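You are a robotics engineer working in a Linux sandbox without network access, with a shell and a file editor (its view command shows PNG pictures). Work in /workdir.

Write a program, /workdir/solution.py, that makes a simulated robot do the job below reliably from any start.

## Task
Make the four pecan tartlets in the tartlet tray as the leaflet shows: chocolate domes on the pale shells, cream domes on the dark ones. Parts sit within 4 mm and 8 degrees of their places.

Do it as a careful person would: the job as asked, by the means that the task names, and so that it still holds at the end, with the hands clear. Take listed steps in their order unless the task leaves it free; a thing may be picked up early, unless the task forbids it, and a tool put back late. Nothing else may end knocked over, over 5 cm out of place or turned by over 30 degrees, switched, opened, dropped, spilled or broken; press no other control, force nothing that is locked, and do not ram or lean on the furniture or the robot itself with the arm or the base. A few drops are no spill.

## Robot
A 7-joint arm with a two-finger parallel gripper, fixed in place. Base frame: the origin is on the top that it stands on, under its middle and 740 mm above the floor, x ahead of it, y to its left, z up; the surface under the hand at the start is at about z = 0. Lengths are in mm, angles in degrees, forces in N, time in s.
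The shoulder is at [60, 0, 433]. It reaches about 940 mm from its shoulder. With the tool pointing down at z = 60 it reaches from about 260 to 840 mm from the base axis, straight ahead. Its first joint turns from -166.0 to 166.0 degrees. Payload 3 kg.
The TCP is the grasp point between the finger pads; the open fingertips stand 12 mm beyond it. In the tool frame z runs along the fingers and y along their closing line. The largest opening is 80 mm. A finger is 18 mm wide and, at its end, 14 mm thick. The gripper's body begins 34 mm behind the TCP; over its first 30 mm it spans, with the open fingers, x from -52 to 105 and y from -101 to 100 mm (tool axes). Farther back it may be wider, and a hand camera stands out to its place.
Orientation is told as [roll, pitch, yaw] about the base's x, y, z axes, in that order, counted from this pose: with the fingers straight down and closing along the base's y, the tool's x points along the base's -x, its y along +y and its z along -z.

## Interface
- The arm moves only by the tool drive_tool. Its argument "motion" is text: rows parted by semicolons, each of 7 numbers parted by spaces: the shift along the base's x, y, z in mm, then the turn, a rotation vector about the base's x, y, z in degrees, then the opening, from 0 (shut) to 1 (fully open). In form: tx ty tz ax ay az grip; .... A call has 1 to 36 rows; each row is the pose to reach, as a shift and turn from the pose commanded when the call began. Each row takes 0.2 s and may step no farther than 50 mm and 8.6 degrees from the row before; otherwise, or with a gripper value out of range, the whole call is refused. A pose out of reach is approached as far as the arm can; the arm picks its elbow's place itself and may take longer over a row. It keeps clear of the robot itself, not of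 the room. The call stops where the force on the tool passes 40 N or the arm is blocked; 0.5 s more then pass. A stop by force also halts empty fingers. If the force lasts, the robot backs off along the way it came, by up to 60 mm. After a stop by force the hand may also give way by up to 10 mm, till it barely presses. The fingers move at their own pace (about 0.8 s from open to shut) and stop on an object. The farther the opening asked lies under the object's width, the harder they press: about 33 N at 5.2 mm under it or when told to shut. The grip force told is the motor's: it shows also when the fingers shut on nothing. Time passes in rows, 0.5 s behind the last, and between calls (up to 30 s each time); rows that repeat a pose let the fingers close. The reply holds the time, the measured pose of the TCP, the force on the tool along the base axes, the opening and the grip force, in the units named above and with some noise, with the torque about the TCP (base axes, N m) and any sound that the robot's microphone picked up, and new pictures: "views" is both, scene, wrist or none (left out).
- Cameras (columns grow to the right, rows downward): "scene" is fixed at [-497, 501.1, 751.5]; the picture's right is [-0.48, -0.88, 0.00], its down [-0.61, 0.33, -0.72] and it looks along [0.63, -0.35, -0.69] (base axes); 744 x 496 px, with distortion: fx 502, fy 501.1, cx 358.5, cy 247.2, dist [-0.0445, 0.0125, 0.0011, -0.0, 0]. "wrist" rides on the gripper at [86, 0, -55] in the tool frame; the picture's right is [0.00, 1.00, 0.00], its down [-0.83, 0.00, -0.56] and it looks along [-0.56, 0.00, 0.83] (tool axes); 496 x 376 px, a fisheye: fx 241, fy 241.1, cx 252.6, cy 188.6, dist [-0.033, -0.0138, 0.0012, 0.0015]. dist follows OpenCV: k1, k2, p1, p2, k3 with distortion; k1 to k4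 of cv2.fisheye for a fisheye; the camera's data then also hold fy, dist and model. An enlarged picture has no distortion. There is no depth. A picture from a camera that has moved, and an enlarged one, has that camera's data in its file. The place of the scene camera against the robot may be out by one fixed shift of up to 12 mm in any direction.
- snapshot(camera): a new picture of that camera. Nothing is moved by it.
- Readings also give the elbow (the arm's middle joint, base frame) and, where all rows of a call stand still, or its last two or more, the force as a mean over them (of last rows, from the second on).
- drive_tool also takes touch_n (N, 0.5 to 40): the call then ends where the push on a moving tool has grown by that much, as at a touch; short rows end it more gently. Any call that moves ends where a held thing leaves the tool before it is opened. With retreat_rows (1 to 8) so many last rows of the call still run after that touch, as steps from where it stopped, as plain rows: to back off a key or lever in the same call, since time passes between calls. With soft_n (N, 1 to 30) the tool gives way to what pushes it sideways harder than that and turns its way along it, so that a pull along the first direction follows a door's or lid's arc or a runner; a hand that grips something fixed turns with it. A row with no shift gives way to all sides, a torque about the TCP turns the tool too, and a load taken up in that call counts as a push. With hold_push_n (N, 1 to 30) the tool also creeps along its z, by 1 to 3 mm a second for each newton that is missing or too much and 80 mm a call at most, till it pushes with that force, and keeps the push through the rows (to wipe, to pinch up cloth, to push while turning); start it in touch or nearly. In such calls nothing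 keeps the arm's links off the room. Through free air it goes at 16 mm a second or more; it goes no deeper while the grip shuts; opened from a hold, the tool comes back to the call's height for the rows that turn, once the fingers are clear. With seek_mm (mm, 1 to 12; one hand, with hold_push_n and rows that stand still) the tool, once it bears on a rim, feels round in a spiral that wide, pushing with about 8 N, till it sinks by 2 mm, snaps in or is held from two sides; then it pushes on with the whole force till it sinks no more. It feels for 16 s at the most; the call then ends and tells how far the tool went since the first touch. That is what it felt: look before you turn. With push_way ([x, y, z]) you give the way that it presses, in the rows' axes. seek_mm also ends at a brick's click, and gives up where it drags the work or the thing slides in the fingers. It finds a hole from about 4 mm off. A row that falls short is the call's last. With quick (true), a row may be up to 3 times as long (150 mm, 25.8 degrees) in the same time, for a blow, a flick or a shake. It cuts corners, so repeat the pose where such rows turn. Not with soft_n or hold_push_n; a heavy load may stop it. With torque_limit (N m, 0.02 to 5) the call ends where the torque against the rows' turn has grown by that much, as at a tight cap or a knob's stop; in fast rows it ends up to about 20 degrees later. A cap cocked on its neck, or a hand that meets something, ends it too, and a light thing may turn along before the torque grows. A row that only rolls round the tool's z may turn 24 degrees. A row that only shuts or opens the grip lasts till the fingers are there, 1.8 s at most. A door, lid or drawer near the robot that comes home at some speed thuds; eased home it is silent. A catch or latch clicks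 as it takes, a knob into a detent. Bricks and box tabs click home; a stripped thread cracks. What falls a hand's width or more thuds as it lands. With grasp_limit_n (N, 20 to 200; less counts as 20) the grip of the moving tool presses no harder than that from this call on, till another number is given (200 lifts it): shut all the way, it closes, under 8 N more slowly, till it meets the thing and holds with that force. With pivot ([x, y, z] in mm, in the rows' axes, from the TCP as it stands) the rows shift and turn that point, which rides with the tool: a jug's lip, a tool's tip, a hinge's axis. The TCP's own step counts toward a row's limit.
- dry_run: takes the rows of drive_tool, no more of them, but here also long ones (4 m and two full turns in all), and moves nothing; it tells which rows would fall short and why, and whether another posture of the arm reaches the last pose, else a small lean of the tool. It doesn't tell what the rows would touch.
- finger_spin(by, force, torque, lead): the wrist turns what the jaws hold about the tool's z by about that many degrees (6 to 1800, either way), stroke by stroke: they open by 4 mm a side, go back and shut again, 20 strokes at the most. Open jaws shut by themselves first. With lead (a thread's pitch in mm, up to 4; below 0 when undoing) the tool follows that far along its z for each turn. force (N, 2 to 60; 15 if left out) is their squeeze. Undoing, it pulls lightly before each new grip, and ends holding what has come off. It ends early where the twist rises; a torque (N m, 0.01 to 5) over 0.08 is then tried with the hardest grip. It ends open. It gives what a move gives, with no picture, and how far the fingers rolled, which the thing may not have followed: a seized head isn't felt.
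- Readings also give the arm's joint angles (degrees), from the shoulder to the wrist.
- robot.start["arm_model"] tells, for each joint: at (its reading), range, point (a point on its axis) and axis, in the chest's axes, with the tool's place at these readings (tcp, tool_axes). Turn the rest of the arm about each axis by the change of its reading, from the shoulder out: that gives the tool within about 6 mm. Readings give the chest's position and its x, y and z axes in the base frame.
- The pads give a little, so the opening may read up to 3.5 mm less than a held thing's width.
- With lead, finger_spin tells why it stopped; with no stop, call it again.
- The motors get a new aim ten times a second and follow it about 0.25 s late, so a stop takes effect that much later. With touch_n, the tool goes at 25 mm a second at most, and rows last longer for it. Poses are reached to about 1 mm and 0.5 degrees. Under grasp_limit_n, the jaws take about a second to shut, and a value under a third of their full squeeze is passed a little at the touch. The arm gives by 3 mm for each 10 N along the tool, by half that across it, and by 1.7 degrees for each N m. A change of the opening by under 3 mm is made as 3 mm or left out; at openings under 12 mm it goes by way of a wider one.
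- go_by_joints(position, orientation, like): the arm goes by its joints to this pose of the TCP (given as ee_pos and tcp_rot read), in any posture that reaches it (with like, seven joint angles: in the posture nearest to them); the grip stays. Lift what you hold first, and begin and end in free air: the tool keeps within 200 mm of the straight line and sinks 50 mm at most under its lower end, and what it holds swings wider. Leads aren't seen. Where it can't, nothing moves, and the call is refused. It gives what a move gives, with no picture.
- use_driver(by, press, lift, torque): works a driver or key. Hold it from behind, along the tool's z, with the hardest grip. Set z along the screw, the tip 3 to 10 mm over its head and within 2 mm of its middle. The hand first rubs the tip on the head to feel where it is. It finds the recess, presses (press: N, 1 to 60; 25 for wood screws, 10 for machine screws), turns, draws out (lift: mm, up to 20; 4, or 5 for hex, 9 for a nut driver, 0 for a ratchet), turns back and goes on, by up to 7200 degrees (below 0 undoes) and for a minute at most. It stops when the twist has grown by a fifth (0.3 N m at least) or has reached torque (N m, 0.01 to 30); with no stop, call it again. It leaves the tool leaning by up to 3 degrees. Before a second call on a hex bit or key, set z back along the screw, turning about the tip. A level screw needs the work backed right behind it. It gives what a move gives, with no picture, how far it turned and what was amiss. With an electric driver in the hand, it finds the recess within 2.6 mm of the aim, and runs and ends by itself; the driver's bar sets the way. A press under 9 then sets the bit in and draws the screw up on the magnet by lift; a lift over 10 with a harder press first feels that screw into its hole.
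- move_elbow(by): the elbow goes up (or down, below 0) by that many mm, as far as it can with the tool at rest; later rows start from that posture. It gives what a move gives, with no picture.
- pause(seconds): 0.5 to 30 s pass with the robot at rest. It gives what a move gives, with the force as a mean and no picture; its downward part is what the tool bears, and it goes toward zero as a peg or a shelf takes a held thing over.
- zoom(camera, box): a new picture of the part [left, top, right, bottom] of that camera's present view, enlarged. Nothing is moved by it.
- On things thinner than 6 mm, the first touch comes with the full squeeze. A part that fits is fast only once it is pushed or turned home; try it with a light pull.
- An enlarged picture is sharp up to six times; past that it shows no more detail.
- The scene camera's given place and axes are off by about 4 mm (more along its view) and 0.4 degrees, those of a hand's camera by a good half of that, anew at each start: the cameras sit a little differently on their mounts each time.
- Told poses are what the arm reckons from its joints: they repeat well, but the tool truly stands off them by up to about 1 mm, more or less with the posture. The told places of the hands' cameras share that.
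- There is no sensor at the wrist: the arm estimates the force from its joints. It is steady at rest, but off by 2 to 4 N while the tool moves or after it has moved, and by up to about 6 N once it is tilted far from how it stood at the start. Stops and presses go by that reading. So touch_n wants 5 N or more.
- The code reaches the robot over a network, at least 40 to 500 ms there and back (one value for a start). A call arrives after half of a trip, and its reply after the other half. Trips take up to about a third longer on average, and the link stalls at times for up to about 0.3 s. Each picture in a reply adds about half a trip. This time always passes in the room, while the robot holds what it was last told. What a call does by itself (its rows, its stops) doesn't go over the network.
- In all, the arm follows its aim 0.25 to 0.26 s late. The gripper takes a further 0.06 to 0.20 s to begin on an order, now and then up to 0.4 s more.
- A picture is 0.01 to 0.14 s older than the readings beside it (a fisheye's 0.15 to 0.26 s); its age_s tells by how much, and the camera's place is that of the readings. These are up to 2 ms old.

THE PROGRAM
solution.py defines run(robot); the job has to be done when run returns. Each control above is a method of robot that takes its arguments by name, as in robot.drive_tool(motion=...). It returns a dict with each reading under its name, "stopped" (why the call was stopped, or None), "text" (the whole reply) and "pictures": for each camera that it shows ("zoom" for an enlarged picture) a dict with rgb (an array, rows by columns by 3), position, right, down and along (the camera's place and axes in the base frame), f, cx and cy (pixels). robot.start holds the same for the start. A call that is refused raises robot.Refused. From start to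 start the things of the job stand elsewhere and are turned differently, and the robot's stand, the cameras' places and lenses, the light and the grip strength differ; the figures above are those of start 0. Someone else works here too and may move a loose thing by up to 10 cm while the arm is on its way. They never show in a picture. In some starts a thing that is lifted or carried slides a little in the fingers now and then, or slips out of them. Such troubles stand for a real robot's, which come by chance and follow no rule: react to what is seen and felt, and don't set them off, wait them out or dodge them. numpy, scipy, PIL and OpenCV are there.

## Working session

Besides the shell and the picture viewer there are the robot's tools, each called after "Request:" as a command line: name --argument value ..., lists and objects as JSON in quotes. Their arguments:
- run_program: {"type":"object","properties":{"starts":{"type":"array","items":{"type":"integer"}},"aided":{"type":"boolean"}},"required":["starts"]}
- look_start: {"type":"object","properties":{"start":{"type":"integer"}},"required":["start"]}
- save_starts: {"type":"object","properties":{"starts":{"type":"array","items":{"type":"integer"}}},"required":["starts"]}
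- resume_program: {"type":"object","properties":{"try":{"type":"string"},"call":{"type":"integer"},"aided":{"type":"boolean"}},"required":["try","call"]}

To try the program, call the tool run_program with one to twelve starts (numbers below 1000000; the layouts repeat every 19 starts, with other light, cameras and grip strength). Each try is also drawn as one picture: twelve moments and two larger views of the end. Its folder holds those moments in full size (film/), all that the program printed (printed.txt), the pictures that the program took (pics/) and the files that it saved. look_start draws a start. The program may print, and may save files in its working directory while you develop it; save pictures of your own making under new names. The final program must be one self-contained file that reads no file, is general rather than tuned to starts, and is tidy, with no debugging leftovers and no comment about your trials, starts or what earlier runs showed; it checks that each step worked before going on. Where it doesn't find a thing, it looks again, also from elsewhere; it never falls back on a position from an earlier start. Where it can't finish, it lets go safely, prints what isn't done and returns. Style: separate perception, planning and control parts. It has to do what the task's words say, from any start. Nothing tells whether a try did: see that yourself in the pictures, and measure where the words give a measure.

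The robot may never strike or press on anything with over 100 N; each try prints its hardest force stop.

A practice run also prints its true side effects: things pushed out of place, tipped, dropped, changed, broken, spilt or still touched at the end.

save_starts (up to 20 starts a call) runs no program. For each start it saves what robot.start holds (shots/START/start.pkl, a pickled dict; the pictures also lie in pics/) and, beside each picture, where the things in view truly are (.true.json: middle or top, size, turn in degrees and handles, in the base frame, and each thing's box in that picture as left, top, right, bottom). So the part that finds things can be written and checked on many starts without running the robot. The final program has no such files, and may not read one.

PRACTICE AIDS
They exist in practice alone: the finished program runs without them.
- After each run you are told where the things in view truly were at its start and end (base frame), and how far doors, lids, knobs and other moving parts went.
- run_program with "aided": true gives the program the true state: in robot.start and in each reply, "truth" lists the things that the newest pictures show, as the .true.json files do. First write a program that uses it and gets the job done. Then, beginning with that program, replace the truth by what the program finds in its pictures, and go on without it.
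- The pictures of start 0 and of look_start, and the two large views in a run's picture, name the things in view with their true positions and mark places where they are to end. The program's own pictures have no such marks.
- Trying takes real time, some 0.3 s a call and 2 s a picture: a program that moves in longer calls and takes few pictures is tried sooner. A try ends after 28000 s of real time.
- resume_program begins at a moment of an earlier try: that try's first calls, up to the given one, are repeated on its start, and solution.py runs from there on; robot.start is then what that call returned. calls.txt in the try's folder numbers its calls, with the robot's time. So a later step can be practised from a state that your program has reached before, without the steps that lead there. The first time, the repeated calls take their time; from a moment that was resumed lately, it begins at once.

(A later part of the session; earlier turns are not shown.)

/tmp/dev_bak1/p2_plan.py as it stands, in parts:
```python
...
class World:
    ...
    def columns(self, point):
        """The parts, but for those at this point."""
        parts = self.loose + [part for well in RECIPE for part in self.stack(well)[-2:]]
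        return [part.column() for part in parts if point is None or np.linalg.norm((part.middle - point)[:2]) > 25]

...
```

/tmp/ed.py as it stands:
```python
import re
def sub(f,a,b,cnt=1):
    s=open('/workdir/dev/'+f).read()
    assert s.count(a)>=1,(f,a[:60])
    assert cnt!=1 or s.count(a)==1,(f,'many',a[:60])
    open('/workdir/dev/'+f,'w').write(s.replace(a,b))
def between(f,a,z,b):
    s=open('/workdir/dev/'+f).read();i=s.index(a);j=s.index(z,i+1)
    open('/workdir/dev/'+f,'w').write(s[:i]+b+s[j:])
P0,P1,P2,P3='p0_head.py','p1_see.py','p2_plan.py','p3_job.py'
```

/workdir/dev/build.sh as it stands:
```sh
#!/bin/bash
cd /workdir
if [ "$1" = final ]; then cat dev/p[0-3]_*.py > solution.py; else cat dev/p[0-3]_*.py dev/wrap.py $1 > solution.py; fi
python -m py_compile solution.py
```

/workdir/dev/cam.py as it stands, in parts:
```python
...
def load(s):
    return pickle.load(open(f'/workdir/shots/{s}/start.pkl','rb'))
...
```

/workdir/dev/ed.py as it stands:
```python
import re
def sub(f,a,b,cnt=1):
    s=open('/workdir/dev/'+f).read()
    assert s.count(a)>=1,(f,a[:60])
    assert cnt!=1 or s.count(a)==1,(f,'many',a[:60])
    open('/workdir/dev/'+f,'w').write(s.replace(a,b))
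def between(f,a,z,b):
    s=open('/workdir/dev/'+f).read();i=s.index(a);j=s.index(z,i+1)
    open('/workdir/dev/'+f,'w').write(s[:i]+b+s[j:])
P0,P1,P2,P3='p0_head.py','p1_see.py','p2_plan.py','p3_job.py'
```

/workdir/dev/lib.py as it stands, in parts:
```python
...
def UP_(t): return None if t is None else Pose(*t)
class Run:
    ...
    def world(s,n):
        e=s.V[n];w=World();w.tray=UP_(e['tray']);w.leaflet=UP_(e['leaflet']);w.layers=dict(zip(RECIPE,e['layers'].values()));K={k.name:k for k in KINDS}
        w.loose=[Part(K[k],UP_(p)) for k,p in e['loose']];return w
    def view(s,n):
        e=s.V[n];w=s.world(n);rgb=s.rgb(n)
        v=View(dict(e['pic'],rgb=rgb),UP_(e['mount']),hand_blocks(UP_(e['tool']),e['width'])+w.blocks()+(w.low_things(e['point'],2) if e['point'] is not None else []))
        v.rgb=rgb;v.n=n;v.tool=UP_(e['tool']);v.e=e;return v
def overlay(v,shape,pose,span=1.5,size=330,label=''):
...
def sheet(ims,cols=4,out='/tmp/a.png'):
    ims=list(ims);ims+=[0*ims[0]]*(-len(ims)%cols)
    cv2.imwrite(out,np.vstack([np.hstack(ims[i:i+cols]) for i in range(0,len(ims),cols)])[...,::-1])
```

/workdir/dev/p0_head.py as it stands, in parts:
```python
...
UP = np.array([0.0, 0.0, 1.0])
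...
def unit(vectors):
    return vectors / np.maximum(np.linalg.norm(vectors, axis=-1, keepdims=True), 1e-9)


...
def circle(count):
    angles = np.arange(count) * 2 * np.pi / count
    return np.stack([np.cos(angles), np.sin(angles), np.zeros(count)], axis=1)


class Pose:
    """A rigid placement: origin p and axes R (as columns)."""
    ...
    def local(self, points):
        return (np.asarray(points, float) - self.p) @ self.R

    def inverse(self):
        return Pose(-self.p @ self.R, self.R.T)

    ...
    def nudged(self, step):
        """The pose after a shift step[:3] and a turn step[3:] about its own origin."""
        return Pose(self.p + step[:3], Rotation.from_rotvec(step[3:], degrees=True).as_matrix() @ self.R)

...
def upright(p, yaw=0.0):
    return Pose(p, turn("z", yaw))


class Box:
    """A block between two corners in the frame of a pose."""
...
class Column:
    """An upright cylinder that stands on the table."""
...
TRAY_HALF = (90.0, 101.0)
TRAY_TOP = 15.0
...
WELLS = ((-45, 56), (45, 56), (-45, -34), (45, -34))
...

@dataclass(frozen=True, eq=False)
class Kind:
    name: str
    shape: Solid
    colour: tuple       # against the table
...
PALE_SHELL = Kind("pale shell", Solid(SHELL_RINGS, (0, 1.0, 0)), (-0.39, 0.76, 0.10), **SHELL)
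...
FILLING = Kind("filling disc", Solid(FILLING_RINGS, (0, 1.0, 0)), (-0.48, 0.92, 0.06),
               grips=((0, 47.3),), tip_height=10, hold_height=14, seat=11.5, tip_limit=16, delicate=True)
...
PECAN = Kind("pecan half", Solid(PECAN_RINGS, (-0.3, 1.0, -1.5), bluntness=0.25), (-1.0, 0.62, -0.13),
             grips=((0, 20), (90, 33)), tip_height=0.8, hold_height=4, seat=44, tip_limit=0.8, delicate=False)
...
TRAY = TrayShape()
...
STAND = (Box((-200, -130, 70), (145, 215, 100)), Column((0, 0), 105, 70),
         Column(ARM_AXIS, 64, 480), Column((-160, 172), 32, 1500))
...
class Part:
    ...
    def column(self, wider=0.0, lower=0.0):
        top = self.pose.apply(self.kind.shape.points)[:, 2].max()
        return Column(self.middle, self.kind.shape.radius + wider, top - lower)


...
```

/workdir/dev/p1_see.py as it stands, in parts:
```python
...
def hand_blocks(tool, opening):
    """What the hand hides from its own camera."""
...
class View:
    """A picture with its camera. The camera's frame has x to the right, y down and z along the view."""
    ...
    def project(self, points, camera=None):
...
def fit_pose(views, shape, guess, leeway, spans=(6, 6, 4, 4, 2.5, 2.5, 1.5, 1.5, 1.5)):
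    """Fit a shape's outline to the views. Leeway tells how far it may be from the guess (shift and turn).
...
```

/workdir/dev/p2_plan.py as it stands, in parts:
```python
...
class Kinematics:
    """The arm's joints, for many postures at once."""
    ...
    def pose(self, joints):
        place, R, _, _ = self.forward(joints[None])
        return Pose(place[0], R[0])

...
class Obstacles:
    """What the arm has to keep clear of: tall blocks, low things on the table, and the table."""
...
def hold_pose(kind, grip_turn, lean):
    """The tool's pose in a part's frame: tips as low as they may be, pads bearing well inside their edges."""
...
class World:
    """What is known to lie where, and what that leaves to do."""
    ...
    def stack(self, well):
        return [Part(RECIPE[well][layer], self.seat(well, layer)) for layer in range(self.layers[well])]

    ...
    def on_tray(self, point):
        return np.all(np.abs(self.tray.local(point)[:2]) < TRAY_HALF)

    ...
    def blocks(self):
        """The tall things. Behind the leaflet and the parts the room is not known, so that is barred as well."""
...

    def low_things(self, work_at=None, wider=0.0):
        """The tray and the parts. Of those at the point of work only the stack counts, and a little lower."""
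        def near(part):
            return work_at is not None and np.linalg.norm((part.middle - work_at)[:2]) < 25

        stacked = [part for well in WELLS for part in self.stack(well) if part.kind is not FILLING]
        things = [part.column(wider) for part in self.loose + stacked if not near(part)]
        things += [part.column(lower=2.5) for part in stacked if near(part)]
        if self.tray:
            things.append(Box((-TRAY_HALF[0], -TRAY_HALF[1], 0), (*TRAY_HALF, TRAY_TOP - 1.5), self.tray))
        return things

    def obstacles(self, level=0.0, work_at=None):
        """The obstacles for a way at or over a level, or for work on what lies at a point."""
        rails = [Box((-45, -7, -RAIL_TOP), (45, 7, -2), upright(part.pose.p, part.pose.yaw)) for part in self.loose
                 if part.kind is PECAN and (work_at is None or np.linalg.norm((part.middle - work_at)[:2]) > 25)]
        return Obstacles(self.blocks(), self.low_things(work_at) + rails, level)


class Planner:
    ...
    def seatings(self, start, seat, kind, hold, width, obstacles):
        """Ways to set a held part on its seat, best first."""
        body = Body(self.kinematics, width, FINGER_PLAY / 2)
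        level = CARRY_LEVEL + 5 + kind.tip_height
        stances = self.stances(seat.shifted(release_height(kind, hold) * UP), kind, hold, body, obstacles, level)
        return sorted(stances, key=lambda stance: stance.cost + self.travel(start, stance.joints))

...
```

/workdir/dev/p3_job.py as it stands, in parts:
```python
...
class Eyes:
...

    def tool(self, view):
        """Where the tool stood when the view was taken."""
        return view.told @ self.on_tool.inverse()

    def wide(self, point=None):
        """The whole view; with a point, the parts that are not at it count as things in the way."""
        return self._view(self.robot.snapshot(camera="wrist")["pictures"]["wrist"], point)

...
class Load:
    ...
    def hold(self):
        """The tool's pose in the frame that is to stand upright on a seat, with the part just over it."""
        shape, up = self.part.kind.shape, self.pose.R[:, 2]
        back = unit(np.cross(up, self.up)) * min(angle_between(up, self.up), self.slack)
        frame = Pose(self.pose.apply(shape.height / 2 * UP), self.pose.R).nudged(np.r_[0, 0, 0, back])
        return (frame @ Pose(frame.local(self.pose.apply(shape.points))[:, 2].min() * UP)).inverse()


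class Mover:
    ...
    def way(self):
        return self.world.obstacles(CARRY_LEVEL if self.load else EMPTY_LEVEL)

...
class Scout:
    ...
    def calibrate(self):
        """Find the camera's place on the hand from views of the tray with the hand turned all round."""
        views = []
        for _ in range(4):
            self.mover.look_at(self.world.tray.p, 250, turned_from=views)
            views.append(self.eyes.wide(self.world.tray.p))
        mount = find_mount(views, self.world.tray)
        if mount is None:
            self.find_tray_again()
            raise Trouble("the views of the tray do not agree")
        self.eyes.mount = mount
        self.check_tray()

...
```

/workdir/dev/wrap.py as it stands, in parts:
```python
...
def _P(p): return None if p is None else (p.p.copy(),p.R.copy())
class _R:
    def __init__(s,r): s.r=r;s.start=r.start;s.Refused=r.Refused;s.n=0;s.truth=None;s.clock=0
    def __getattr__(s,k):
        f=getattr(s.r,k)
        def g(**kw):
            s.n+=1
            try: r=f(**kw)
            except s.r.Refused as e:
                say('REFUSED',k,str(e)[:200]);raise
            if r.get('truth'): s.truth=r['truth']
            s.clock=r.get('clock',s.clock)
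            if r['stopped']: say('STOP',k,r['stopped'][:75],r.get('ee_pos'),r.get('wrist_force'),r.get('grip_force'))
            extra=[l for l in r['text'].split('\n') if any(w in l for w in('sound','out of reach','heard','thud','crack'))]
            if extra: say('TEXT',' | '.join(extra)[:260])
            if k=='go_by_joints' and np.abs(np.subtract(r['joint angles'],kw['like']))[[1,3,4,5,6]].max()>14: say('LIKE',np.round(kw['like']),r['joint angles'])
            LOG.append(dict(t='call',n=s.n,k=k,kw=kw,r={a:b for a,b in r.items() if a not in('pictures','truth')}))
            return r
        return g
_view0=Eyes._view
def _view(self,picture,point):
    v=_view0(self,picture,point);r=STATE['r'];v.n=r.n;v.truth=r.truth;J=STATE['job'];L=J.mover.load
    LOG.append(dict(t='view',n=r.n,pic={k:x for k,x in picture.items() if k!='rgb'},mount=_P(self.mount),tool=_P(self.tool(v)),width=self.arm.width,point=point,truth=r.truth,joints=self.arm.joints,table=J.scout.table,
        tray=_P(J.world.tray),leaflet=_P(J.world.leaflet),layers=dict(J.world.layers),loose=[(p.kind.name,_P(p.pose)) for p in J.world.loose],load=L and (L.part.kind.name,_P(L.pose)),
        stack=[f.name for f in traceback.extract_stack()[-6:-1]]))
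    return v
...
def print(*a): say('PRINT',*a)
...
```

```bash
cd /workdir; for r in 026_start6 026_start4 026_start20; do echo $r; grep -E "PRINT|STOP|REFUSED|NO ROUTE|LIKE|MOUNT|TEXT" runs/$r/log.txt | cut -c1-170; done; echo; grep -E "PRINT|STOP|REFUSED|NO ROUTE|LIKE|MOUNT|TEXT" runs/026_start3/log.txt | cut -c1-150 | head -40
```

```text
026_start6
[35] MOUNT [1.31, 1.01, 0.95, 0.27, 0.13, 0.23]
[56] STOP drive_tool stopped in row 2: the held thing left the tool; the commanded pose is now t [218.4, 392.0, 29.8] [-0.7, -0.2, -0.7] 1.9
[91] STOP drive_tool stopped in row 2: the held thing left the tool; the commanded pose is now t [100.8, 290.5, 24.4] [-1.4, -1.9, 0.9] 1.8
[220] STOP drive_tool stopped in row 2: the held thing left the tool; the commanded pose is now t [143.7, 500.1, 27.7] [-0.7, 0.6, 0.8] 2.2
[285] STOP drive_tool stopped in row 2: the held thing left the tool; the commanded pose is now t [393.0, 723.1, 24.3] [-0.4, -0.2, 0.6] 2.0
[425] STOP go_by_joints the held thing left the tool; the commanded pose is now the measured one [222.0, -267.9, 60.1] [-0.9, 0.4, -1.0] 0.1
[425] LIKE [-17.  30.   3. 157.   9.  -1. -48.] [-58.9, 29.0, 3.4, 157.4, 20.4, 3.2, -20.8]
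[432] PRINT a cream dome slipped out of the fingers
[459] STOP drive_tool stopped in row 2: the held thing left the tool; the commanded pose is now t [190.2, -280.3, 23.2] [-1.1, -0.1, 0.7] 1.8
[482] REFUSED go_by_joints it found no way there; nothing moved
026_start4
[40] PRINT the views of the tray do not agree
[57] PRINT the views of the tray do not agree
[74] PRINT the views of the tray do not agree
[111] PRINT the tray is not where it was
[186] PRINT a pale shell sits 3.1 mm and 2 degrees off its place
[507] PRINT a chocolate dome sits 3.4 mm and 2 degrees off its place
[608] PRINT a cream dome sits 3.3 mm and 2 degrees off its place
[623] STOP drive_tool stopped in row 2: the held thing left the tool; the commanded pose is now t [427.4, -25.8, 41.5] [-0.9, -1.3, 2.3] 1.8
026_start20
[34] MOUNT [0.2, 1.52, 2.0, 0.08, -0.17, 0.11]
[61] PRINT the tray is not where it was
[126] STOP drive_tool stopped in row 2: the held thing left the tool; the commanded pose is now t [536.8, 223.5, 28.7] [0.7, 0.3, -1.0] 2.3
[236] STOP drive_tool stopped in row 2: the held thing left the tool; the commanded pose is now t [580.7, -13.0, 23.6] [0.3, 0.1, 0.1] 1.7
[270] STOP drive_tool stopped in row 2: the held thing left the tool; the commanded pose is now t [416.7, 352.8, 22.5] [2.3, -1.2, -1.5] 2.4
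[338] STOP drive_tool stopped in row 2: the held thing left the tool; the commanded pose is now t [810.5, 275.5, 24.1] [1.5, -0.3, 0.0] 2.4
[391] REFUSED go_by_joints it found no way there; nothing moved
[804] PRINT not done at the well (45, -34): pecan half

[39] PRINT the views of the tray do not agree
[58] PRINT the views of the tray do not agree
[69] REFUSED go_by_joints it found no way there; nothing moved
[77] PRINT the views of the tray do not agree
[129] STOP drive_tool stopped in row 2: the held thing left the tool; the commanded pose is now t [270.9, 539.3, 31.1] [-0.2, 0.1, 0.3] 2.1
[195] PRINT a pale shell sits 3.2 mm and 2 degrees off its place
[218] STOP drive_tool stopped in row 2: the held thing left the tool; the commanded pose is now t [284.4, 95.2, 31.7] [-1.1, -0.7, -0.5] 1.9
[240] PRINT a dark shell is not where it was seen
[250] PRINT a dark shell is not where it was seen
[260] PRINT a dark shell is not where it was seen
[270] PRINT a dark shell is not where it was seen
[280] PRINT a dark shell is not where it was seen
[290] PRINT a dark shell is not where it was seen
[300] PRINT a dark shell is not where it was seen
[310] PRINT a dark shell is not where it was seen
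[320] PRINT a dark shell is not where it was seen
[361] PRINT the tray is not where it was
[365] PRINT found no way to take a filling disc
[369] PRINT found no way to take a filling disc
[373] PRINT found no way to take a filling disc
[377] PRINT found no way to take a filling disc
[381] PRINT found no way to take a filling disc
[385] PRINT found no way to take a filling disc
[389] PRINT found no way to take a filling disc
[393] PRINT found no way to take a filling disc
[400] PRINT a filling disc is not where it was seen
[429] PRINT the tray is not where it was
[437] PRINT the tray is not where it was
[445] PRINT the tray is not where it was
[453] PRINT the tray is not where it was
[461] PRINT the tray is not where it was
[469] PRINT the tray is not where it was
[477] PRINT the tray is not where it was
[485] PRINT the tray is not where it was
[493] PRINT the tray is not where it was
[546] STOP drive_tool stopped in row 5: the force on the tool changed by as much as was asked; th [188.5, -54.9, 29.4] [0.2, -0.9, 0.2] 0.0
[546] PRINT the fingers met something at a pecan half
[558] PRINT found no way to take a pecan half
[575] STOP go_by_joints the held thing left the tool; the commanded pose is now the measured one [271.1, -75.4, 58.3] [-0.1, -0.7, -0.3] 0.0
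[579] PRINT a pecan half slipped out of the fingers
```

```bash
cd /workdir/dev; cat > /tmp/q.py <<'E'
import sys;sys.path.insert(0,'/workdir/dev')
from lib import *
ims=[]
for name in ('026_start3','026_start4'):
    R=Run(name)
    V=[R.view(n) for n,e in R.V.items() if 'calibrate' in e['stack'] and 'find_tray_again' not in e['stack']][:4]
    print(name,[l for l in open(R.d+'/log.txt') if 'SURVEY' in l])
    for v in V:
        f=fit_pose([v],TRAY,UP_(v.e['tray']),np.array([8,8,8,1,1,2]),spans=(9,6,4,3,2,1.5))
        print(v.n,'%.2f %.2f'%(f.support,f.share),f.pose.p,'%.1f %.1f'%(f.pose.tilt,f.pose.yaw),np.int32(v.e['joints']))
        ims.append(overlay(v,TRAY,f.pose,size=400))
sheet(ims)
E
python /tmp/q.py
```

```text
026_start3 ['[20] SURVEY tray [233.8 142.4   0. ] -95.2 mount [0. 0. 0.] loose 16\n']
23 1.00 0.22 [232.9 143.    0.6] 0.3 -95.2 [ 70  11 -21 152   0  41 -11]
26 1.00 0.10 [235.4 142.2   0.4] 0.0 -95.1 [ 74   9 -56 162  43  39   6]
30 1.00 0.20 [232.5 140.9   1.3] 0.2 -95.1 [ 115   22  -25  165  120  -13 -179]
34 1.00 0.67 [234.6 137.9  -1.7] 0.4 -95.2 [ 26   8  23 160 148  -2  20]
026_start4 ['[20] SURVEY tray [367.7 -36.2   0. ] 44.5 mount [0. 0. 0.] loose 16\n']
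23 1.00 0.47 [369.  -36.2  -1.4] 0.3 44.3 [-38   6  26 156   0  27  18]
27 1.00 1.00 [367.9 -34.9  -1.9] 0.2 44.4 [ 37  14 -22 149 -20  37 -26]
30 1.00 0.40 [366.2 -35.1  -1.9] 0.4 44.5 [ -19   12    7  156    0   15 -162]
35 0.00 0.00 [367.7 -36.2   0. ] 0.0 44.5 [ -64   26   24  149 -130  -17 -151]
```

View /tmp/a.png

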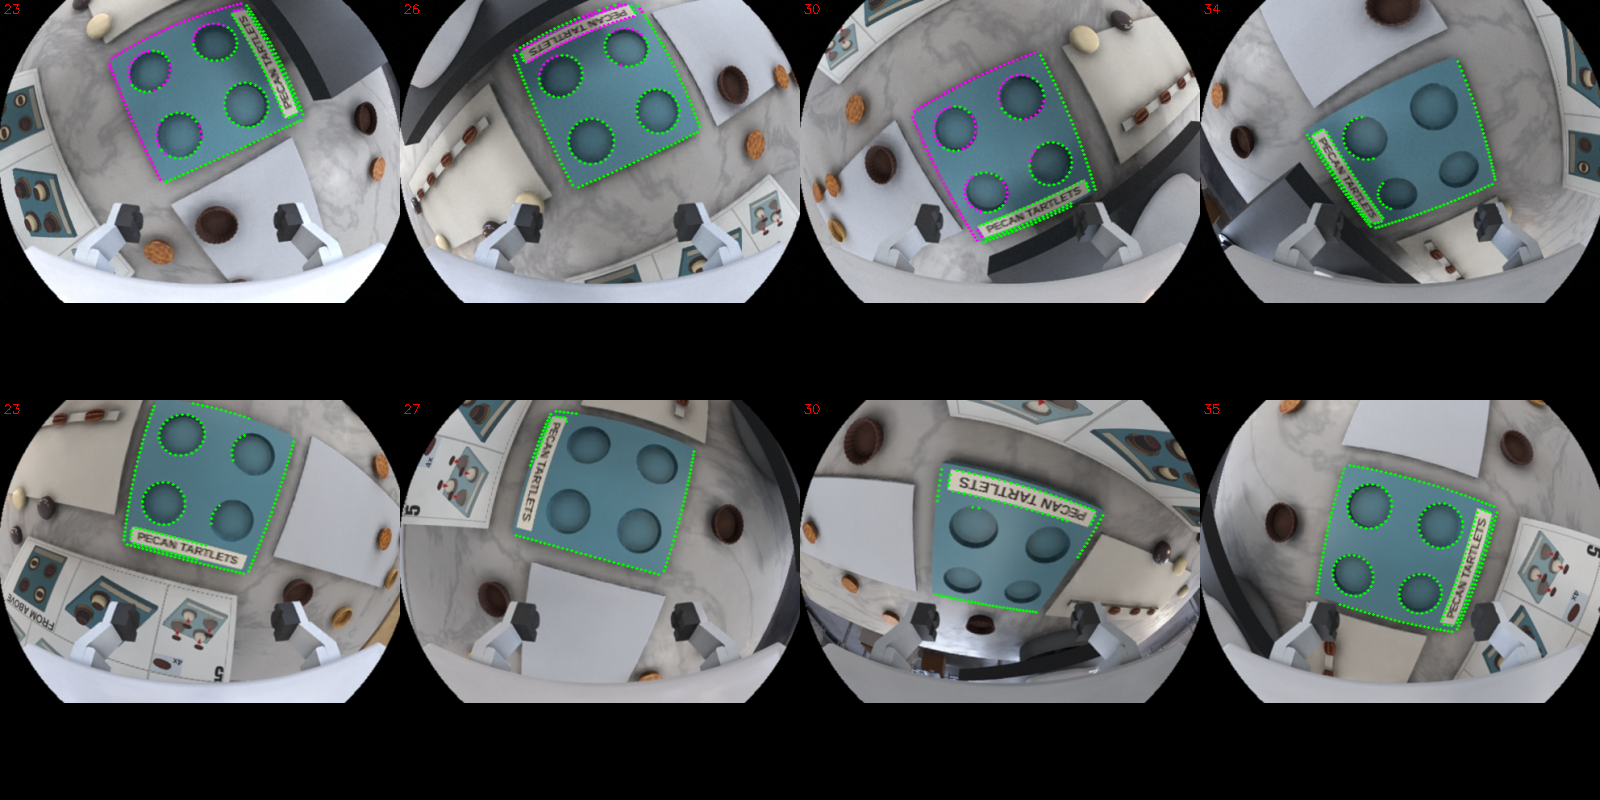

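```bash
cd /workdir/dev; cat > /tmp/e2.py <<'E'
import sys;sys.path.insert(0,'/workdir/dev')
from ed import *
between(P2,"    def low_things(self","    def obstacles(self",'''    def columns(self, work_at=None, wider=0.0):
        """The parts as obstacles. Of those at the point of work only the stack counts, and a little lower."""
        def near(part):
            return work_at is not None and np.linalg.norm((part.middle - work_at)[:2]) < 25

        stacked = [part for well in WELLS for part in self.stack(well) if part.kind is not FILLING]
        return ([part.column(wider) for part in self.loose + stacked if not near(part)]
                + [part.column(lower=2.5) for part in stacked if near(part)])

    def low_things(self, work_at=None, wider=0.0):
        corner = np.array([*TRAY_HALF, TRAY_TOP - 1.5])
        return self.columns(work_at, wider) + ([Box(-corner, corner, self.tray)] if self.tray else [])

''')
between(P3,"    def _view(self","    def tool(self",'''    def _view(self, picture, things):
        view = View(picture, self.mount, self.world.blocks() + things)
        view.blocks += hand_blocks(self.tool(view), self.arm.width)
        return view

''')
between(P3,"    def wide(self","\n\n@dataclass\nclass Load",'''    def wide(self, things=()):
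        """The whole view, with some low things counted as being in the way."""
        return self._view(self.robot.snapshot(camera="wrist")["pictures"]["wrist"], list(things))

    def of_tray(self):
        return self.wide(self.world.columns(wider=2))

    def of_part(self, part):
        """An enlarged view of a part and what is round it."""
        camera = self.arm.pose @ self.on_tool
        pixels = self.lens.project(part.middle + (part.kind.shape.radius + 17) * circle(12) @ camera.R.T, camera)
        half = min(max(np.ptp(pixels, axis=0).max() / 2, 30), self.lens.size.min() / 2)
        middle = np.clip((pixels.min(axis=0) + pixels.max(axis=0)) / 2, half, self.lens.size - half)
        corner, side = np.int32(middle - half), int(2 * half)
        box = [int(value) for value in (*corner, *(corner + side))]
        picture = self.robot.zoom(camera="wrist", box=box)["pictures"]["zoom"]
        return self._view(picture, self.world.low_things(part.middle, wider=2))
''')
sub(P3,"self.eyes.wide(self.world.tray.p)","self.eyes.of_tray()",2)
sub('wrap.py',"def _view(self,picture,point):\n    v=_view0(self,picture,point);","def _view(self,picture,things):\n    v=_view0(self,picture,things);point=None;")
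sub('wrap.py',"point=point,truth","point=point,blocks=_B(v.blocks),truth")
sub('wrap.py',"class _R:","def _B(B): return [(_P(b.pose),b.half) if isinstance(b,Box) else (b.centre,b.radius,b.top) for b in B]\nclass _R:")
sub('lib.py',"        v.rgb=rgb;","        if 'blocks' in e: v.blocks=[Box(-b[1],b[1],UP_(b[0])) if len(b)==2 else Column(*b) for b in e['blocks']]\n        v.rgb=rgb;")
E
python /tmp/e2.py; ./build.sh; cd ..; awk -F'[][]' '$2>=228 && $2<=252' runs/026_start3/log.txt | cut -c1-200; awk -F'[][]' '$2>=355 && $2<=402' runs/026_start3/log.txt | cut -c1-200 | head -12;  awk -F'[][]' '$2>=535 && $2<=600' runs/026_start3/log.txt | cut -c1-200
```

```text
[232] tray sup 1.00 share 0.18 [234.  144.5  -0.1] -94.6
[233] inspect 1 sup 0.96/0.96 at [286.1  96.2   7.4] tilt 1.2 d 1.5/1.2 err [ 1.2  4.3 -0.1] T 0  off [-1.1 -0.1 -0.1]  pale shell (45, 56) 
[237] locate 1 sup 0.89/0.89 at [  9.9 303.8   1.3] tilt 0.9 d 1.8/0.9 err [-1.3  3.8  0.8] T 0  
[237] == grasps dark shell [ 10. 304.   0.] 339 [  77   28   15  157    0    8 -152] lean 15 w 57 cost 2.6
[240] locate 2 sup 0.64/0.41 at [ 11.9 302.5   2.1] tilt 9.1 d 3.2/9.1 err [-0.4  3.2  1.5] T 0  
[240] PRINT a dark shell is not where it was seen
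[247] locate 1 sup 0.91/0.91 at [  8.1 302.9   0.8] tilt 0.6 d 0.9/0.6 err [-3.   2.8  0.3] T 0  
[247] == grasps dark shell [  8. 303.   0.] 340 [  77   28   15  158    0    7 -151] lean 15 w 57 cost 2.5
[250] locate 2 sup 0.61/0.35 at [ 10.5 302.    2. ] tilt 9.5 d 3.3/9.5 err [-2.   2.4  1.4] T 0  
[250] PRINT a dark shell is not where it was seen
[358] tray sup 0.51 share 0.74 [231.2 144.8  -0.5] -94.6
[361] PRINT the tray is not where it was
[365] locate 1 sup 1.00/1.00 at [194.  105.1  10.7] tilt 1.8 d 7.2/1.8 err [ 1.   3.4 -0.8] T 0  
[365] == grasps filling disc [194. 105.  11.] 0
[365] == grasps filling disc [194. 105.  11.] 0
[365] == grasps filling disc [194. 105.  11.] 0
[365] == grasps filling disc [194. 105.  11.] 0
[365] PRINT found no way to take a filling disc
[369] locate 1 sup 1.00/1.00 at [194.5 108.6   8.3] tilt 10.6 d 4.2/10.6 err [ 1.3  5.2 -3.3] T 0  
[369] == grasps filling disc [195. 109.   8.] 0
[369] == grasps filling disc [195. 109.   8.] 0
[369] == grasps filling disc [195. 109.   8.] 0
[535] tray sup 1.00 share 0.02 [232.9 146.9  -0.1] -94.7
[536] inspect 1 sup 1.00/1.00 at [282.9  95.9  26.6] tilt 4.0 d 1.7/4.0 err [0.3 4.3 0.6] T 0  off [ 1.3 -1.6  0.6]  chocolate dome (45, 56) 
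[540] locate 1 sup 1.00/1.00 at [188.1 -56.3  13.4] tilt 0.9 d 1.1/4.2 err [ 3.1  1.7 -0.6] T 0 dyaw 0.3 
[540] == grasps pecan half [188. -56.  14.] 29 [  8  31 -13 165  -1  24 -10] lean 42 w 33 cost 5.0
[543] locate 2 sup 1.00/1.00 at [186.6 -55.1  10. ] tilt 2.0 d 4.4/2.0 err [ 1.5  2.7 -4. ] T 0 dyaw 0.1 
[545] locate 3 sup 1.00/1.00 at [186.3 -54.9  10.2] tilt 1.8 d 0.4/1.8 err [ 1.2  3.  -3.8] T 0 dyaw 0.2 
[546] STOP drive_tool stopped in row 5: the force on the tool changed by as much as was asked; th [188.5, -54.9, 29.4] [0.2, -0.9, 0.2] 0.0
[546] PRINT the fingers met something at a pecan half
[555] locate 1 sup 1.00/1.00 at [ 189.9 -133.    13.1] tilt 1.0 d 1.0/1.8 err [ 3.9 -1.1 -0.9] T 0 dyaw 0.3 
[555] == grasps pecan half [ 190. -133.   14.] 36 [-13  31 -14 160 -20  28  -5] lean 42 w 33 cost 4.8
[558] locate 2 sup 0.94/0.89 at [ 188.7 -130.6    7.9] tilt 4.0 d 6.7/4.0 err [ 2.6  1.1 -6.1] T 0 dyaw -0.0 
[558] == grasps pecan half [ 189. -131.    6.] 0
[558] == grasps pecan half [ 189. -131.    6.] 0
[558] == grasps pecan half [ 189. -131.    6.] 0
[558] == grasps pecan half [ 189. -131.    6.] 0
[558] PRINT found no way to take a pecan half
[565] locate 1 sup 1.00/1.00 at [ 191.2 -205.7   13.2] tilt 0.4 d 1.5/2.3 err [ 3.2  1.3 -0.8] T 0 dyaw 0.3 
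[565] == grasps pecan half [ 191. -206.   14.] 171 [-66  32   2 149  19  40   1] lean 42 w 20 cost 3.4
[568] locate 2 sup 1.00/1.00 at [ 191.  -206.7   14.2] tilt 1.5 d 1.1/1.5 err [2.9 0.2 0.2] T 0 dyaw 0.1 
[570] locate 3 sup 1.00/1.00 at [ 190.8 -207.    13.8] tilt 1.8 d 0.4/1.8 err [ 2.7 -0.1 -0.2] T 0 dyaw 0.0 
[572] GRIP True 16.0>18.2/14.7
[574] watch_load 1 sup 1.00/1.00 at [ 194.1 -206.7   40.4] tilt 1.9 d 3.5/2.0 err [ 3.3  0.2 -0.6] T 0 dyaw -0.4 F14.6
[574] seatings [285.   97.5  44. ] 12 [ 46  27  -9 154 -43  37  -2] cost 1.1
[575] STOP go_by_joints the held thing left the tool; the commanded pose is now the measured one [271.1, -75.4, 58.3] [-0.1, -0.7, -0.3] 0.0
[579] watch_load 1 sup 0.46/0.46 at [284.4  97.7  62.3] tilt 2.4 d 1.0/1.7 F0.1
[579] PRINT a pecan half slipped out of the fingers
[589] locate 1 sup 1.00/1.00 at [ 192.8 -280.3   13.5] tilt 0.8 d 0.7/4.9 
[589] == grasps pecan half [ 193. -280.   14.] 240 [ -82   31    4  156  -44    0 -120] lean 8 w 20 cost 3.0
[592] locate 2 sup 0.67/0.33 at [ 192.3 -280.3   14.3] tilt 0.6 d 0.6/0.6 
[592] PRINT a pecan half is not where it was seen
[599] locate 1 sup 1.00/1.00 at [187.9 -56.1  12. ] tilt 1.5 d 1.9/1.5 err [ 2.9  1.8 -2. ] T 0 dyaw -0.1 
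[599] == grasps pecan half [188. -56.  14.] 29 [-28  31   6 162 -41  32  17] lean 42 w 33 cost 4.4
```

```bash
cd /workdir/dev; grep -E "SURVEY|== grasps pecan" ../runs/026_start20/log.txt | cut -c1-150; cat > /tmp/q.py <<'E'
import sys;sys.path.insert(0,'/workdir/dev')
from lib import *
R=Run('026_start20');last=None
for n,e in R.V.items():
    p=[np.int32(q[0]).tolist() for k,q in e['loose'] if k=='pecan half']
    if last is None or len(p)!=len(last): print(n,e['stack'][-3:],p)
    last=p
V=[n for n,e in R.V.items() if 'survey_again' in e['stack']];print(V[:8])
ims=[]
for n in V[:6]:
    v=R.view(n);ims.append(v.rgb)
sheet(ims,3)
E
python /tmp/q.py
```

```text
[20] SURVEY tray [326.2   3.6   0. ] -130.2 mount [0. 0. 0.] loose 16
[498] == grasps pecan half [ 153. -146.   14.] 0
[498] == grasps pecan half [ 153. -146.   14.] 15 [-36  31 -10 159   0  31  -7] lean 42 w 33 cost 4.5
[529] == grasps pecan half [ 103. -201.   14.] 0
[529] == grasps pecan half [ 103. -201.   14.] 40 [-43  32 -18 156  -1  32 -14] lean 42 w 33 cost 4.3
[553] == grasps pecan half [579. -14.   0.] 0
[553] == grasps pecan half [579. -14.   0.] 32 [ -3  40   1 131   0   0  -5] lean 8 w 20 cost 0.9
[574] == grasps pecan half [578. -13.   0.] 0
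[574] == grasps pecan half [578. -13.   0.] 32 [ -1  40   0 127   0  12  -4] lean 0 w 20 cost 0.9
[595] == grasps pecan half [578. -13.   0.] 0
[595] == grasps pecan half [578. -13.   0.] 35 [ -1  40   0 127   0  12  -4] lean 0 w 20 cost 0.9
[616] == grasps pecan half [577. -14.   0.] 0
[616] == grasps pecan half [577. -14.   0.] 39 [ -1  40   0 127   0  12  -3] lean 0 w 20 cost 0.8
[637] == grasps pecan half [576. -14.   0.] 0
[637] == grasps pecan half [576. -14.   0.] 35 [ -1  40   0 127   0  12  -2] lean 0 w 20 cost 0.8
[658] == grasps pecan half [576. -14.   0.] 0
[658] == grasps pecan half [576. -14.   0.] 35 [ -1  40   0 127   0  12  -1] lean 0 w 20 cost 0.8
[679] == grasps pecan half [576. -14.   0.] 0
[679] == grasps pecan half [576. -14.   0.] 35 [ -1  40   0 127   0  12  -2] lean 0 w 20 cost 0.8
[700] == grasps pecan half [576. -14.   0.] 90 [ -6  40   1 131 -20   0  14] lean 8 w 20 cost 3.0
[728] == grasps pecan half [416. 353.   0.] 147 [ 36  40   3 133 -20  -1   1] lean 8 w 20 cost 3.2
[757] == grasps pecan half [  51. -257.   14.] 182 [-136   34   19  158  -66    8 -102] lean 15 w 20 cost 3.3
5 ['f', 'first_survey', 'wide'] []
23 ['f', 'calibrate', 'wide'] [[0, -309, 14], [51, -254, 14], [101, -198, 14], [151, -143, 14]]
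507 ['watch_load', 'of_part', 'close_up'] [[0, -309, 14], [51, -256, 14], [102, -201, 14]]
528 ['add_layer', 'pick', 'wide'] [[0, -309, 14], [51, -256, 14], [102, -201, 14], [416, 352, 0]]
538 ['watch_load', 'of_part', 'close_up'] [[0, -311, 14], [51, -256, 14], [416, 352, 0]]
552 ['add_layer', 'pick', 'wide'] [[0, -311, 14], [51, -256, 14], [416, 352, 0], [579, -13, 0]]
562 ['watch_load', 'of_part', 'close_up'] [[0, -311, 14], [51, -256, 14], [416, 352, 0]]
573 ['add_layer', 'pick', 'wide'] [[0, -311, 14], [51, -256, 14], [416, 352, 0], [578, -13, 0]]
583 ['watch_load', 'of_part', 'close_up'] [[0, -311, 14], [51, -256, 14], [416, 352, 0]]
594 ['add_layer', 'pick', 'wide'] [[0, -311, 14], [51, -256, 14], [416, 352, 0], [578, -13, 0]]
604 ['watch_load', 'of_part', 'close_up'] [[0, -311, 14], [51, -256, 14], [416, 352, 0]]
615 ['add_layer', 'pick', 'wide'] [[0, -311, 14], [51, -256, 14], [416, 352, 0], [577, -13, 0]]
625 ['watch_load', 'of_part', 'close_up'] [[0, -311, 14], [51, -256, 14], [416, 352, 0]]
636 ['add_layer', 'pick', 'wide'] [[0, -311, 14], [51, -256, 14], [416, 352, 0], [576, -14, 0]]
646 ['watch_load', 'of_part', 'close_up'] [[0, -311, 14], [51, -256, 14], [416, 352, 0]]
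657 ['add_layer', 'pick', 'wide'] [[0, -311, 14], [51, -256, 14], [416, 352, 0], [576, -13, 0]]
667 ['watch_load', 'of_part', 'close_up'] [[0, -311, 14], [51, -256, 14], [416, 352, 0]]
678 ['add_layer', 'pick', 'wide'] [[0, -311, 14], [51, -256, 14], [416, 352, 0], [576, -14, 0]]
688 ['watch_load', 'of_part', 'close_up'] [[0, -311, 14], [51, -256, 14], [416, 352, 0]]
699 ['add_layer', 'pick', 'wide'] [[0, -311, 14], [51, -256, 14], [416, 352, 0], [576, -13, 0]]
709 ['watch_load', 'of_part', 'close_up'] [[0, -311, 14], [51, -256, 14], [416, 352, 0]]
723 ['inspect', 'check_tray', 'wide'] [[0, -311, 14], [51, -256, 14], [416, 352, 0], [257, 115, 44]]
727 ['add_layer', 'pick', 'wide'] [[0, -311, 14], [51, -256, 14], [416, 352, 0]]
737 ['watch_load', 'of_part', 'close_up'] [[0, -311, 14], [51, -256, 14]]
751 ['inspect', 'check_tray', 'wide'] [[0, -311, 14], [51, -256, 14], [271, -11, 44]]
756 ['add_layer', 'pick', 'wide'] [[0, -311, 14], [51, -256, 14]]
766 ['watch_load', 'of_part', 'close_up'] [[0, -312, 14]]
785 ['inspect', 'check_tray', 'wide'] [[0, -312, 14], [327, 58, 44]]
801 ['inspect', 'check_tray', 'wide'] [[0, -312, 14]]
[]Traceback (most recent call last):
  File "/tmp/q.py", line 12, in <module>
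    sheet(ims,3)
    ~~~~~^^^^^^^
  File "/workdir/dev/lib.py", line 37, in sheet
    ims=list(ims);ims+=[0*ims[0]]*(-len(ims)%cols)
                          ~~~^^^
IndexError: list index out of range
```

View /tmp/a.png

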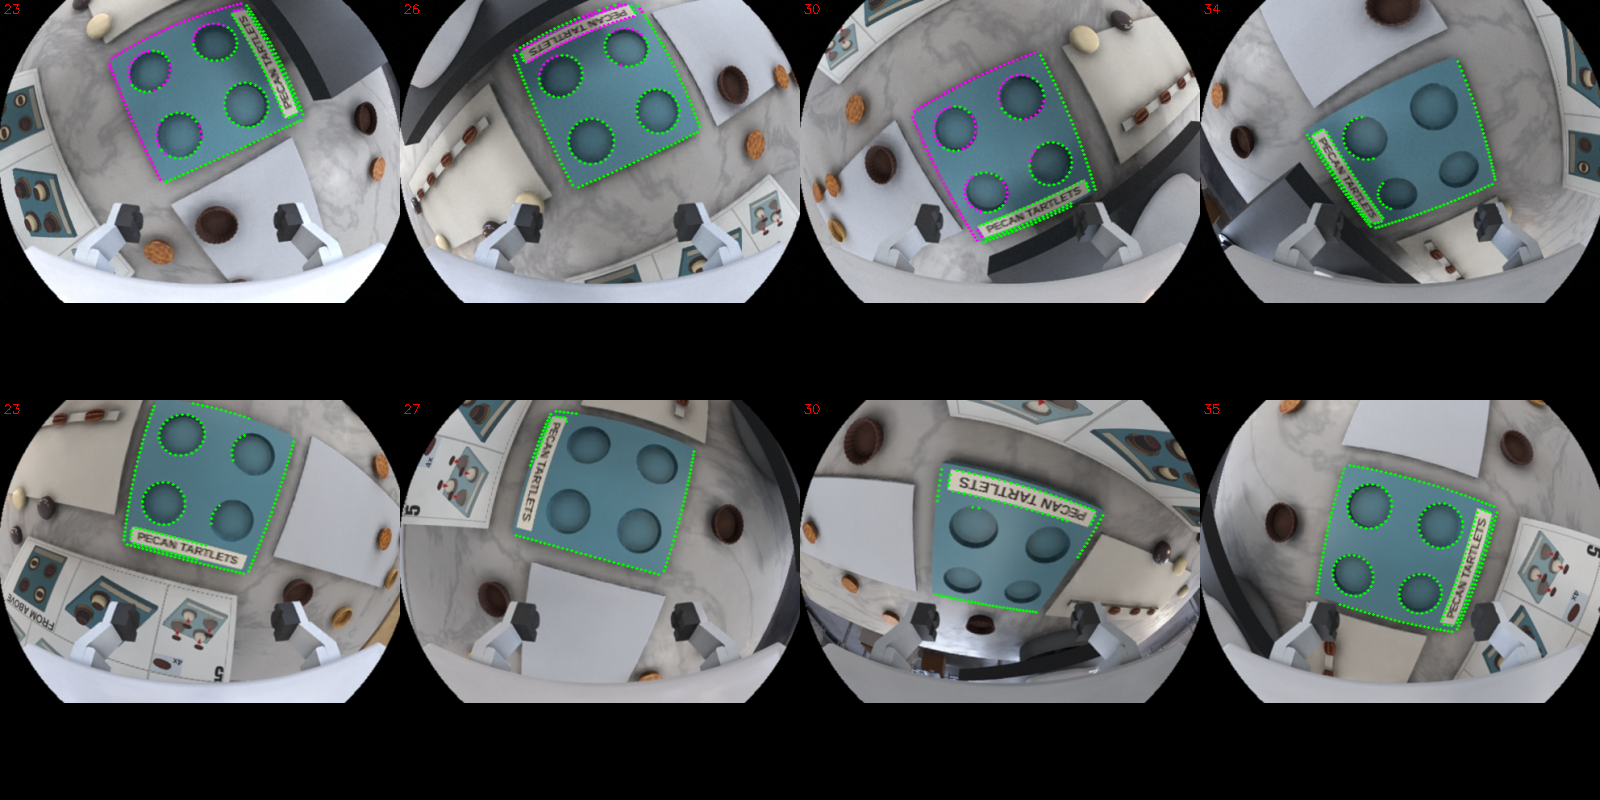

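```bash
cd /workdir/dev; cat > /tmp/q.py <<'E'
import sys;sys.path.insert(0,'/workdir/dev')
from lib import *
st=pickle.load(open('/workdir/shots/1/start.pkl','rb'));K=Kinematics(st);P=Planner(K);q0=np.array(st['joint angles'])
def canted(kind,hold,roll):
    sh=kind.shape;ax=unit(np.cross(hold.R[:,1],UP))
    fr=Pose(sh.height/2*UP).nudged(np.r_[0,0,0,roll*ax]);fr=fr@Pose(fr.local(sh.points)[:,2].min()*UP)
    return fr.inverse()@hold
def best(kind,p,yaw):
    seat=upright([*p,kind.seat],yaw);ob=Obstacles(list(STAND),[Column(p,21,41.5)] if kind is PECAN else [Box((-900,-900,0),(900,900,13.5))])
    for roll in (0,10,18,26):
        for (gt,w),lean in itertools.product(kind.grips,P.LEANS):
            for s in {roll,-roll}:
                if P.seatings(q0,seat,kind,canted(kind,hold_pose(kind,gt,lean),s),w,ob): return roll
        if kind is not PECAN: break
    return -1
for y in (40,150):
  for x in (170,180,190,200,215,230):
    print(y,x,'shell',best(PALE_SHELL,(x,y),0),'disc',best(FILLING,(x,y),0),'pecan',[best(PECAN,(x,y),yaw) for yaw in range(0,90,15)],flush=True)
E
time python /tmp/q.py
```

```text
40 170 shell -1 disc -1 pecan [0, -1, -1, -1, -1, -1]
40 180 shell 0 disc 0 pecan [0, 0, 18, -1, -1, 0]
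40 190 shell 0 disc 0 pecan [0, 0, 10, 18, 10, 0]
40 200 shell 0 disc 0 pecan [0, 0, 0, 18, 0, 0]
40 215 shell 0 disc 0 pecan [0, 0, 0, 0, 0, 0]
40 230 shell 0 disc 0 pecan [0, 0, 0, 0, 0, 0]
150 170 shell 0 disc 0 pecan [0, -1, -1, -1, -1, -1]
150 180 shell 0 disc 0 pecan [0, 0, 18, -1, -1, 0]
150 190 shell 0 disc 0 pecan [0, 0, 0, 18, 10, 0]
150 200 shell 0 disc 0 pecan [0, 0, 0, 10, 0, 0]
150 215 shell 0 disc 0 pecan [0, 0, 0, 0, 0, 0]
150 230 shell 0 disc 0 pecan [0, 0, 0, 0, 0, 0]
real	0m18.813s
user	0m18.901s
sys	0m0.052s
```

```bash
cd /workdir/dev; cat > t_moved.py <<'E'
from lib import *
for d in sorted(sum((glob.glob('/workdir/runs/'+a+'*') for a in sys.argv[1:]),[])):
    if not os.path.exists(d+'/log.pkl'): continue
    R=Run(d);seen=[];out=[]
    V=[e for e in R.V.values() if e['truth']]
    for i,e in enumerate(V):
        for t in e['truth']:
            c=np.array(t['centre'])
            if not any(n==t['name'] and np.linalg.norm(c-p)<12 for n,p in seen):
                near=min([(np.linalg.norm(c-p),tuple(p.tolist())) for n,p in seen if n==t['name']],default=None)
                seen.append((t['name'],c))
                if i>6 and near and (t['name']=='tartlet tray' or (near[0]<115 and c[2]<21 and not e['load'] and not World.on_tray(R.world(e['n']),c))):
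                    out.append('[%d] %s %s<-%s tool %s'%(e['n'],t['name'],c.tolist(),near[1],np.int32(e['tool'][0]).tolist()))
    print(os.path.basename(d),*out[:4],sep='\n   ')
E
python t_moved.py 01[4-9] 020 026
```

```text
Traceback (most recent call last):
  File "/workdir/dev/t_moved.py", line 12, in <module>
    if i>6 and near and (t['name']=='tartlet tray' or (near[0]<115 and c[2]<21 and not e['load'] and not World.on_tray(R.world(e['n']),c))):
                                                                                                         ~~~~~~~~~~~~~^^^^^^^^^^^^^^^^^^^
  File "sol", line 805, in on_tray
AttributeError: 'NoneType' object has no attribute 'local'
```

```bash
cd /workdir/dev; sed -i "s/not World.on_tray(R.world(e\['n'\]),c)/e['tray'] and not World.on_tray(R.world(e['n']),c)/" t_moved.py; python t_moved.py 01[4-9] 020 026 2>&1 | cut -c1-170 | head -50
```

```text
014_start1
015_start1
016_start1
017_start1
   [54] cocoa tartlet shell [539.0, 137.0, 16.0]<-(477.0, 115.0, 16.0) tool [442, 166, 113]
018_start1
019_start1
020_start20
020_start3
   [182] pecan filling disc [417.0, 238.0, 8.0]<-(416.0, 316.0, 8.0) tool [418, 317, 66]
   [839] plain tartlet shell [418.0, 237.0, 10.0]<-(419.0, 237.0, 53.0) tool [471, 269, 109]
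020_start4
   [63] plain tartlet shell [644.0, 71.0, 10.0]<-(734.0, 104.0, 10.0) tool [735, 104, 66]
020_start6
026_start20
   [55] tartlet tray [256.0, 59.0, 8.0]<-(328.0, 4.0, 8.0) tool [272, -9, 64]
   [528] pecan half [416.0, 352.0, 5.0]<-(417.0, 352.0, 45.0) tool [145, -275, 99]
   [552] pecan half [579.0, -14.0, 5.0]<-(579.0, -14.0, 46.0) tool [579, 49, 105]
026_start3
026_start4
026_start6
```

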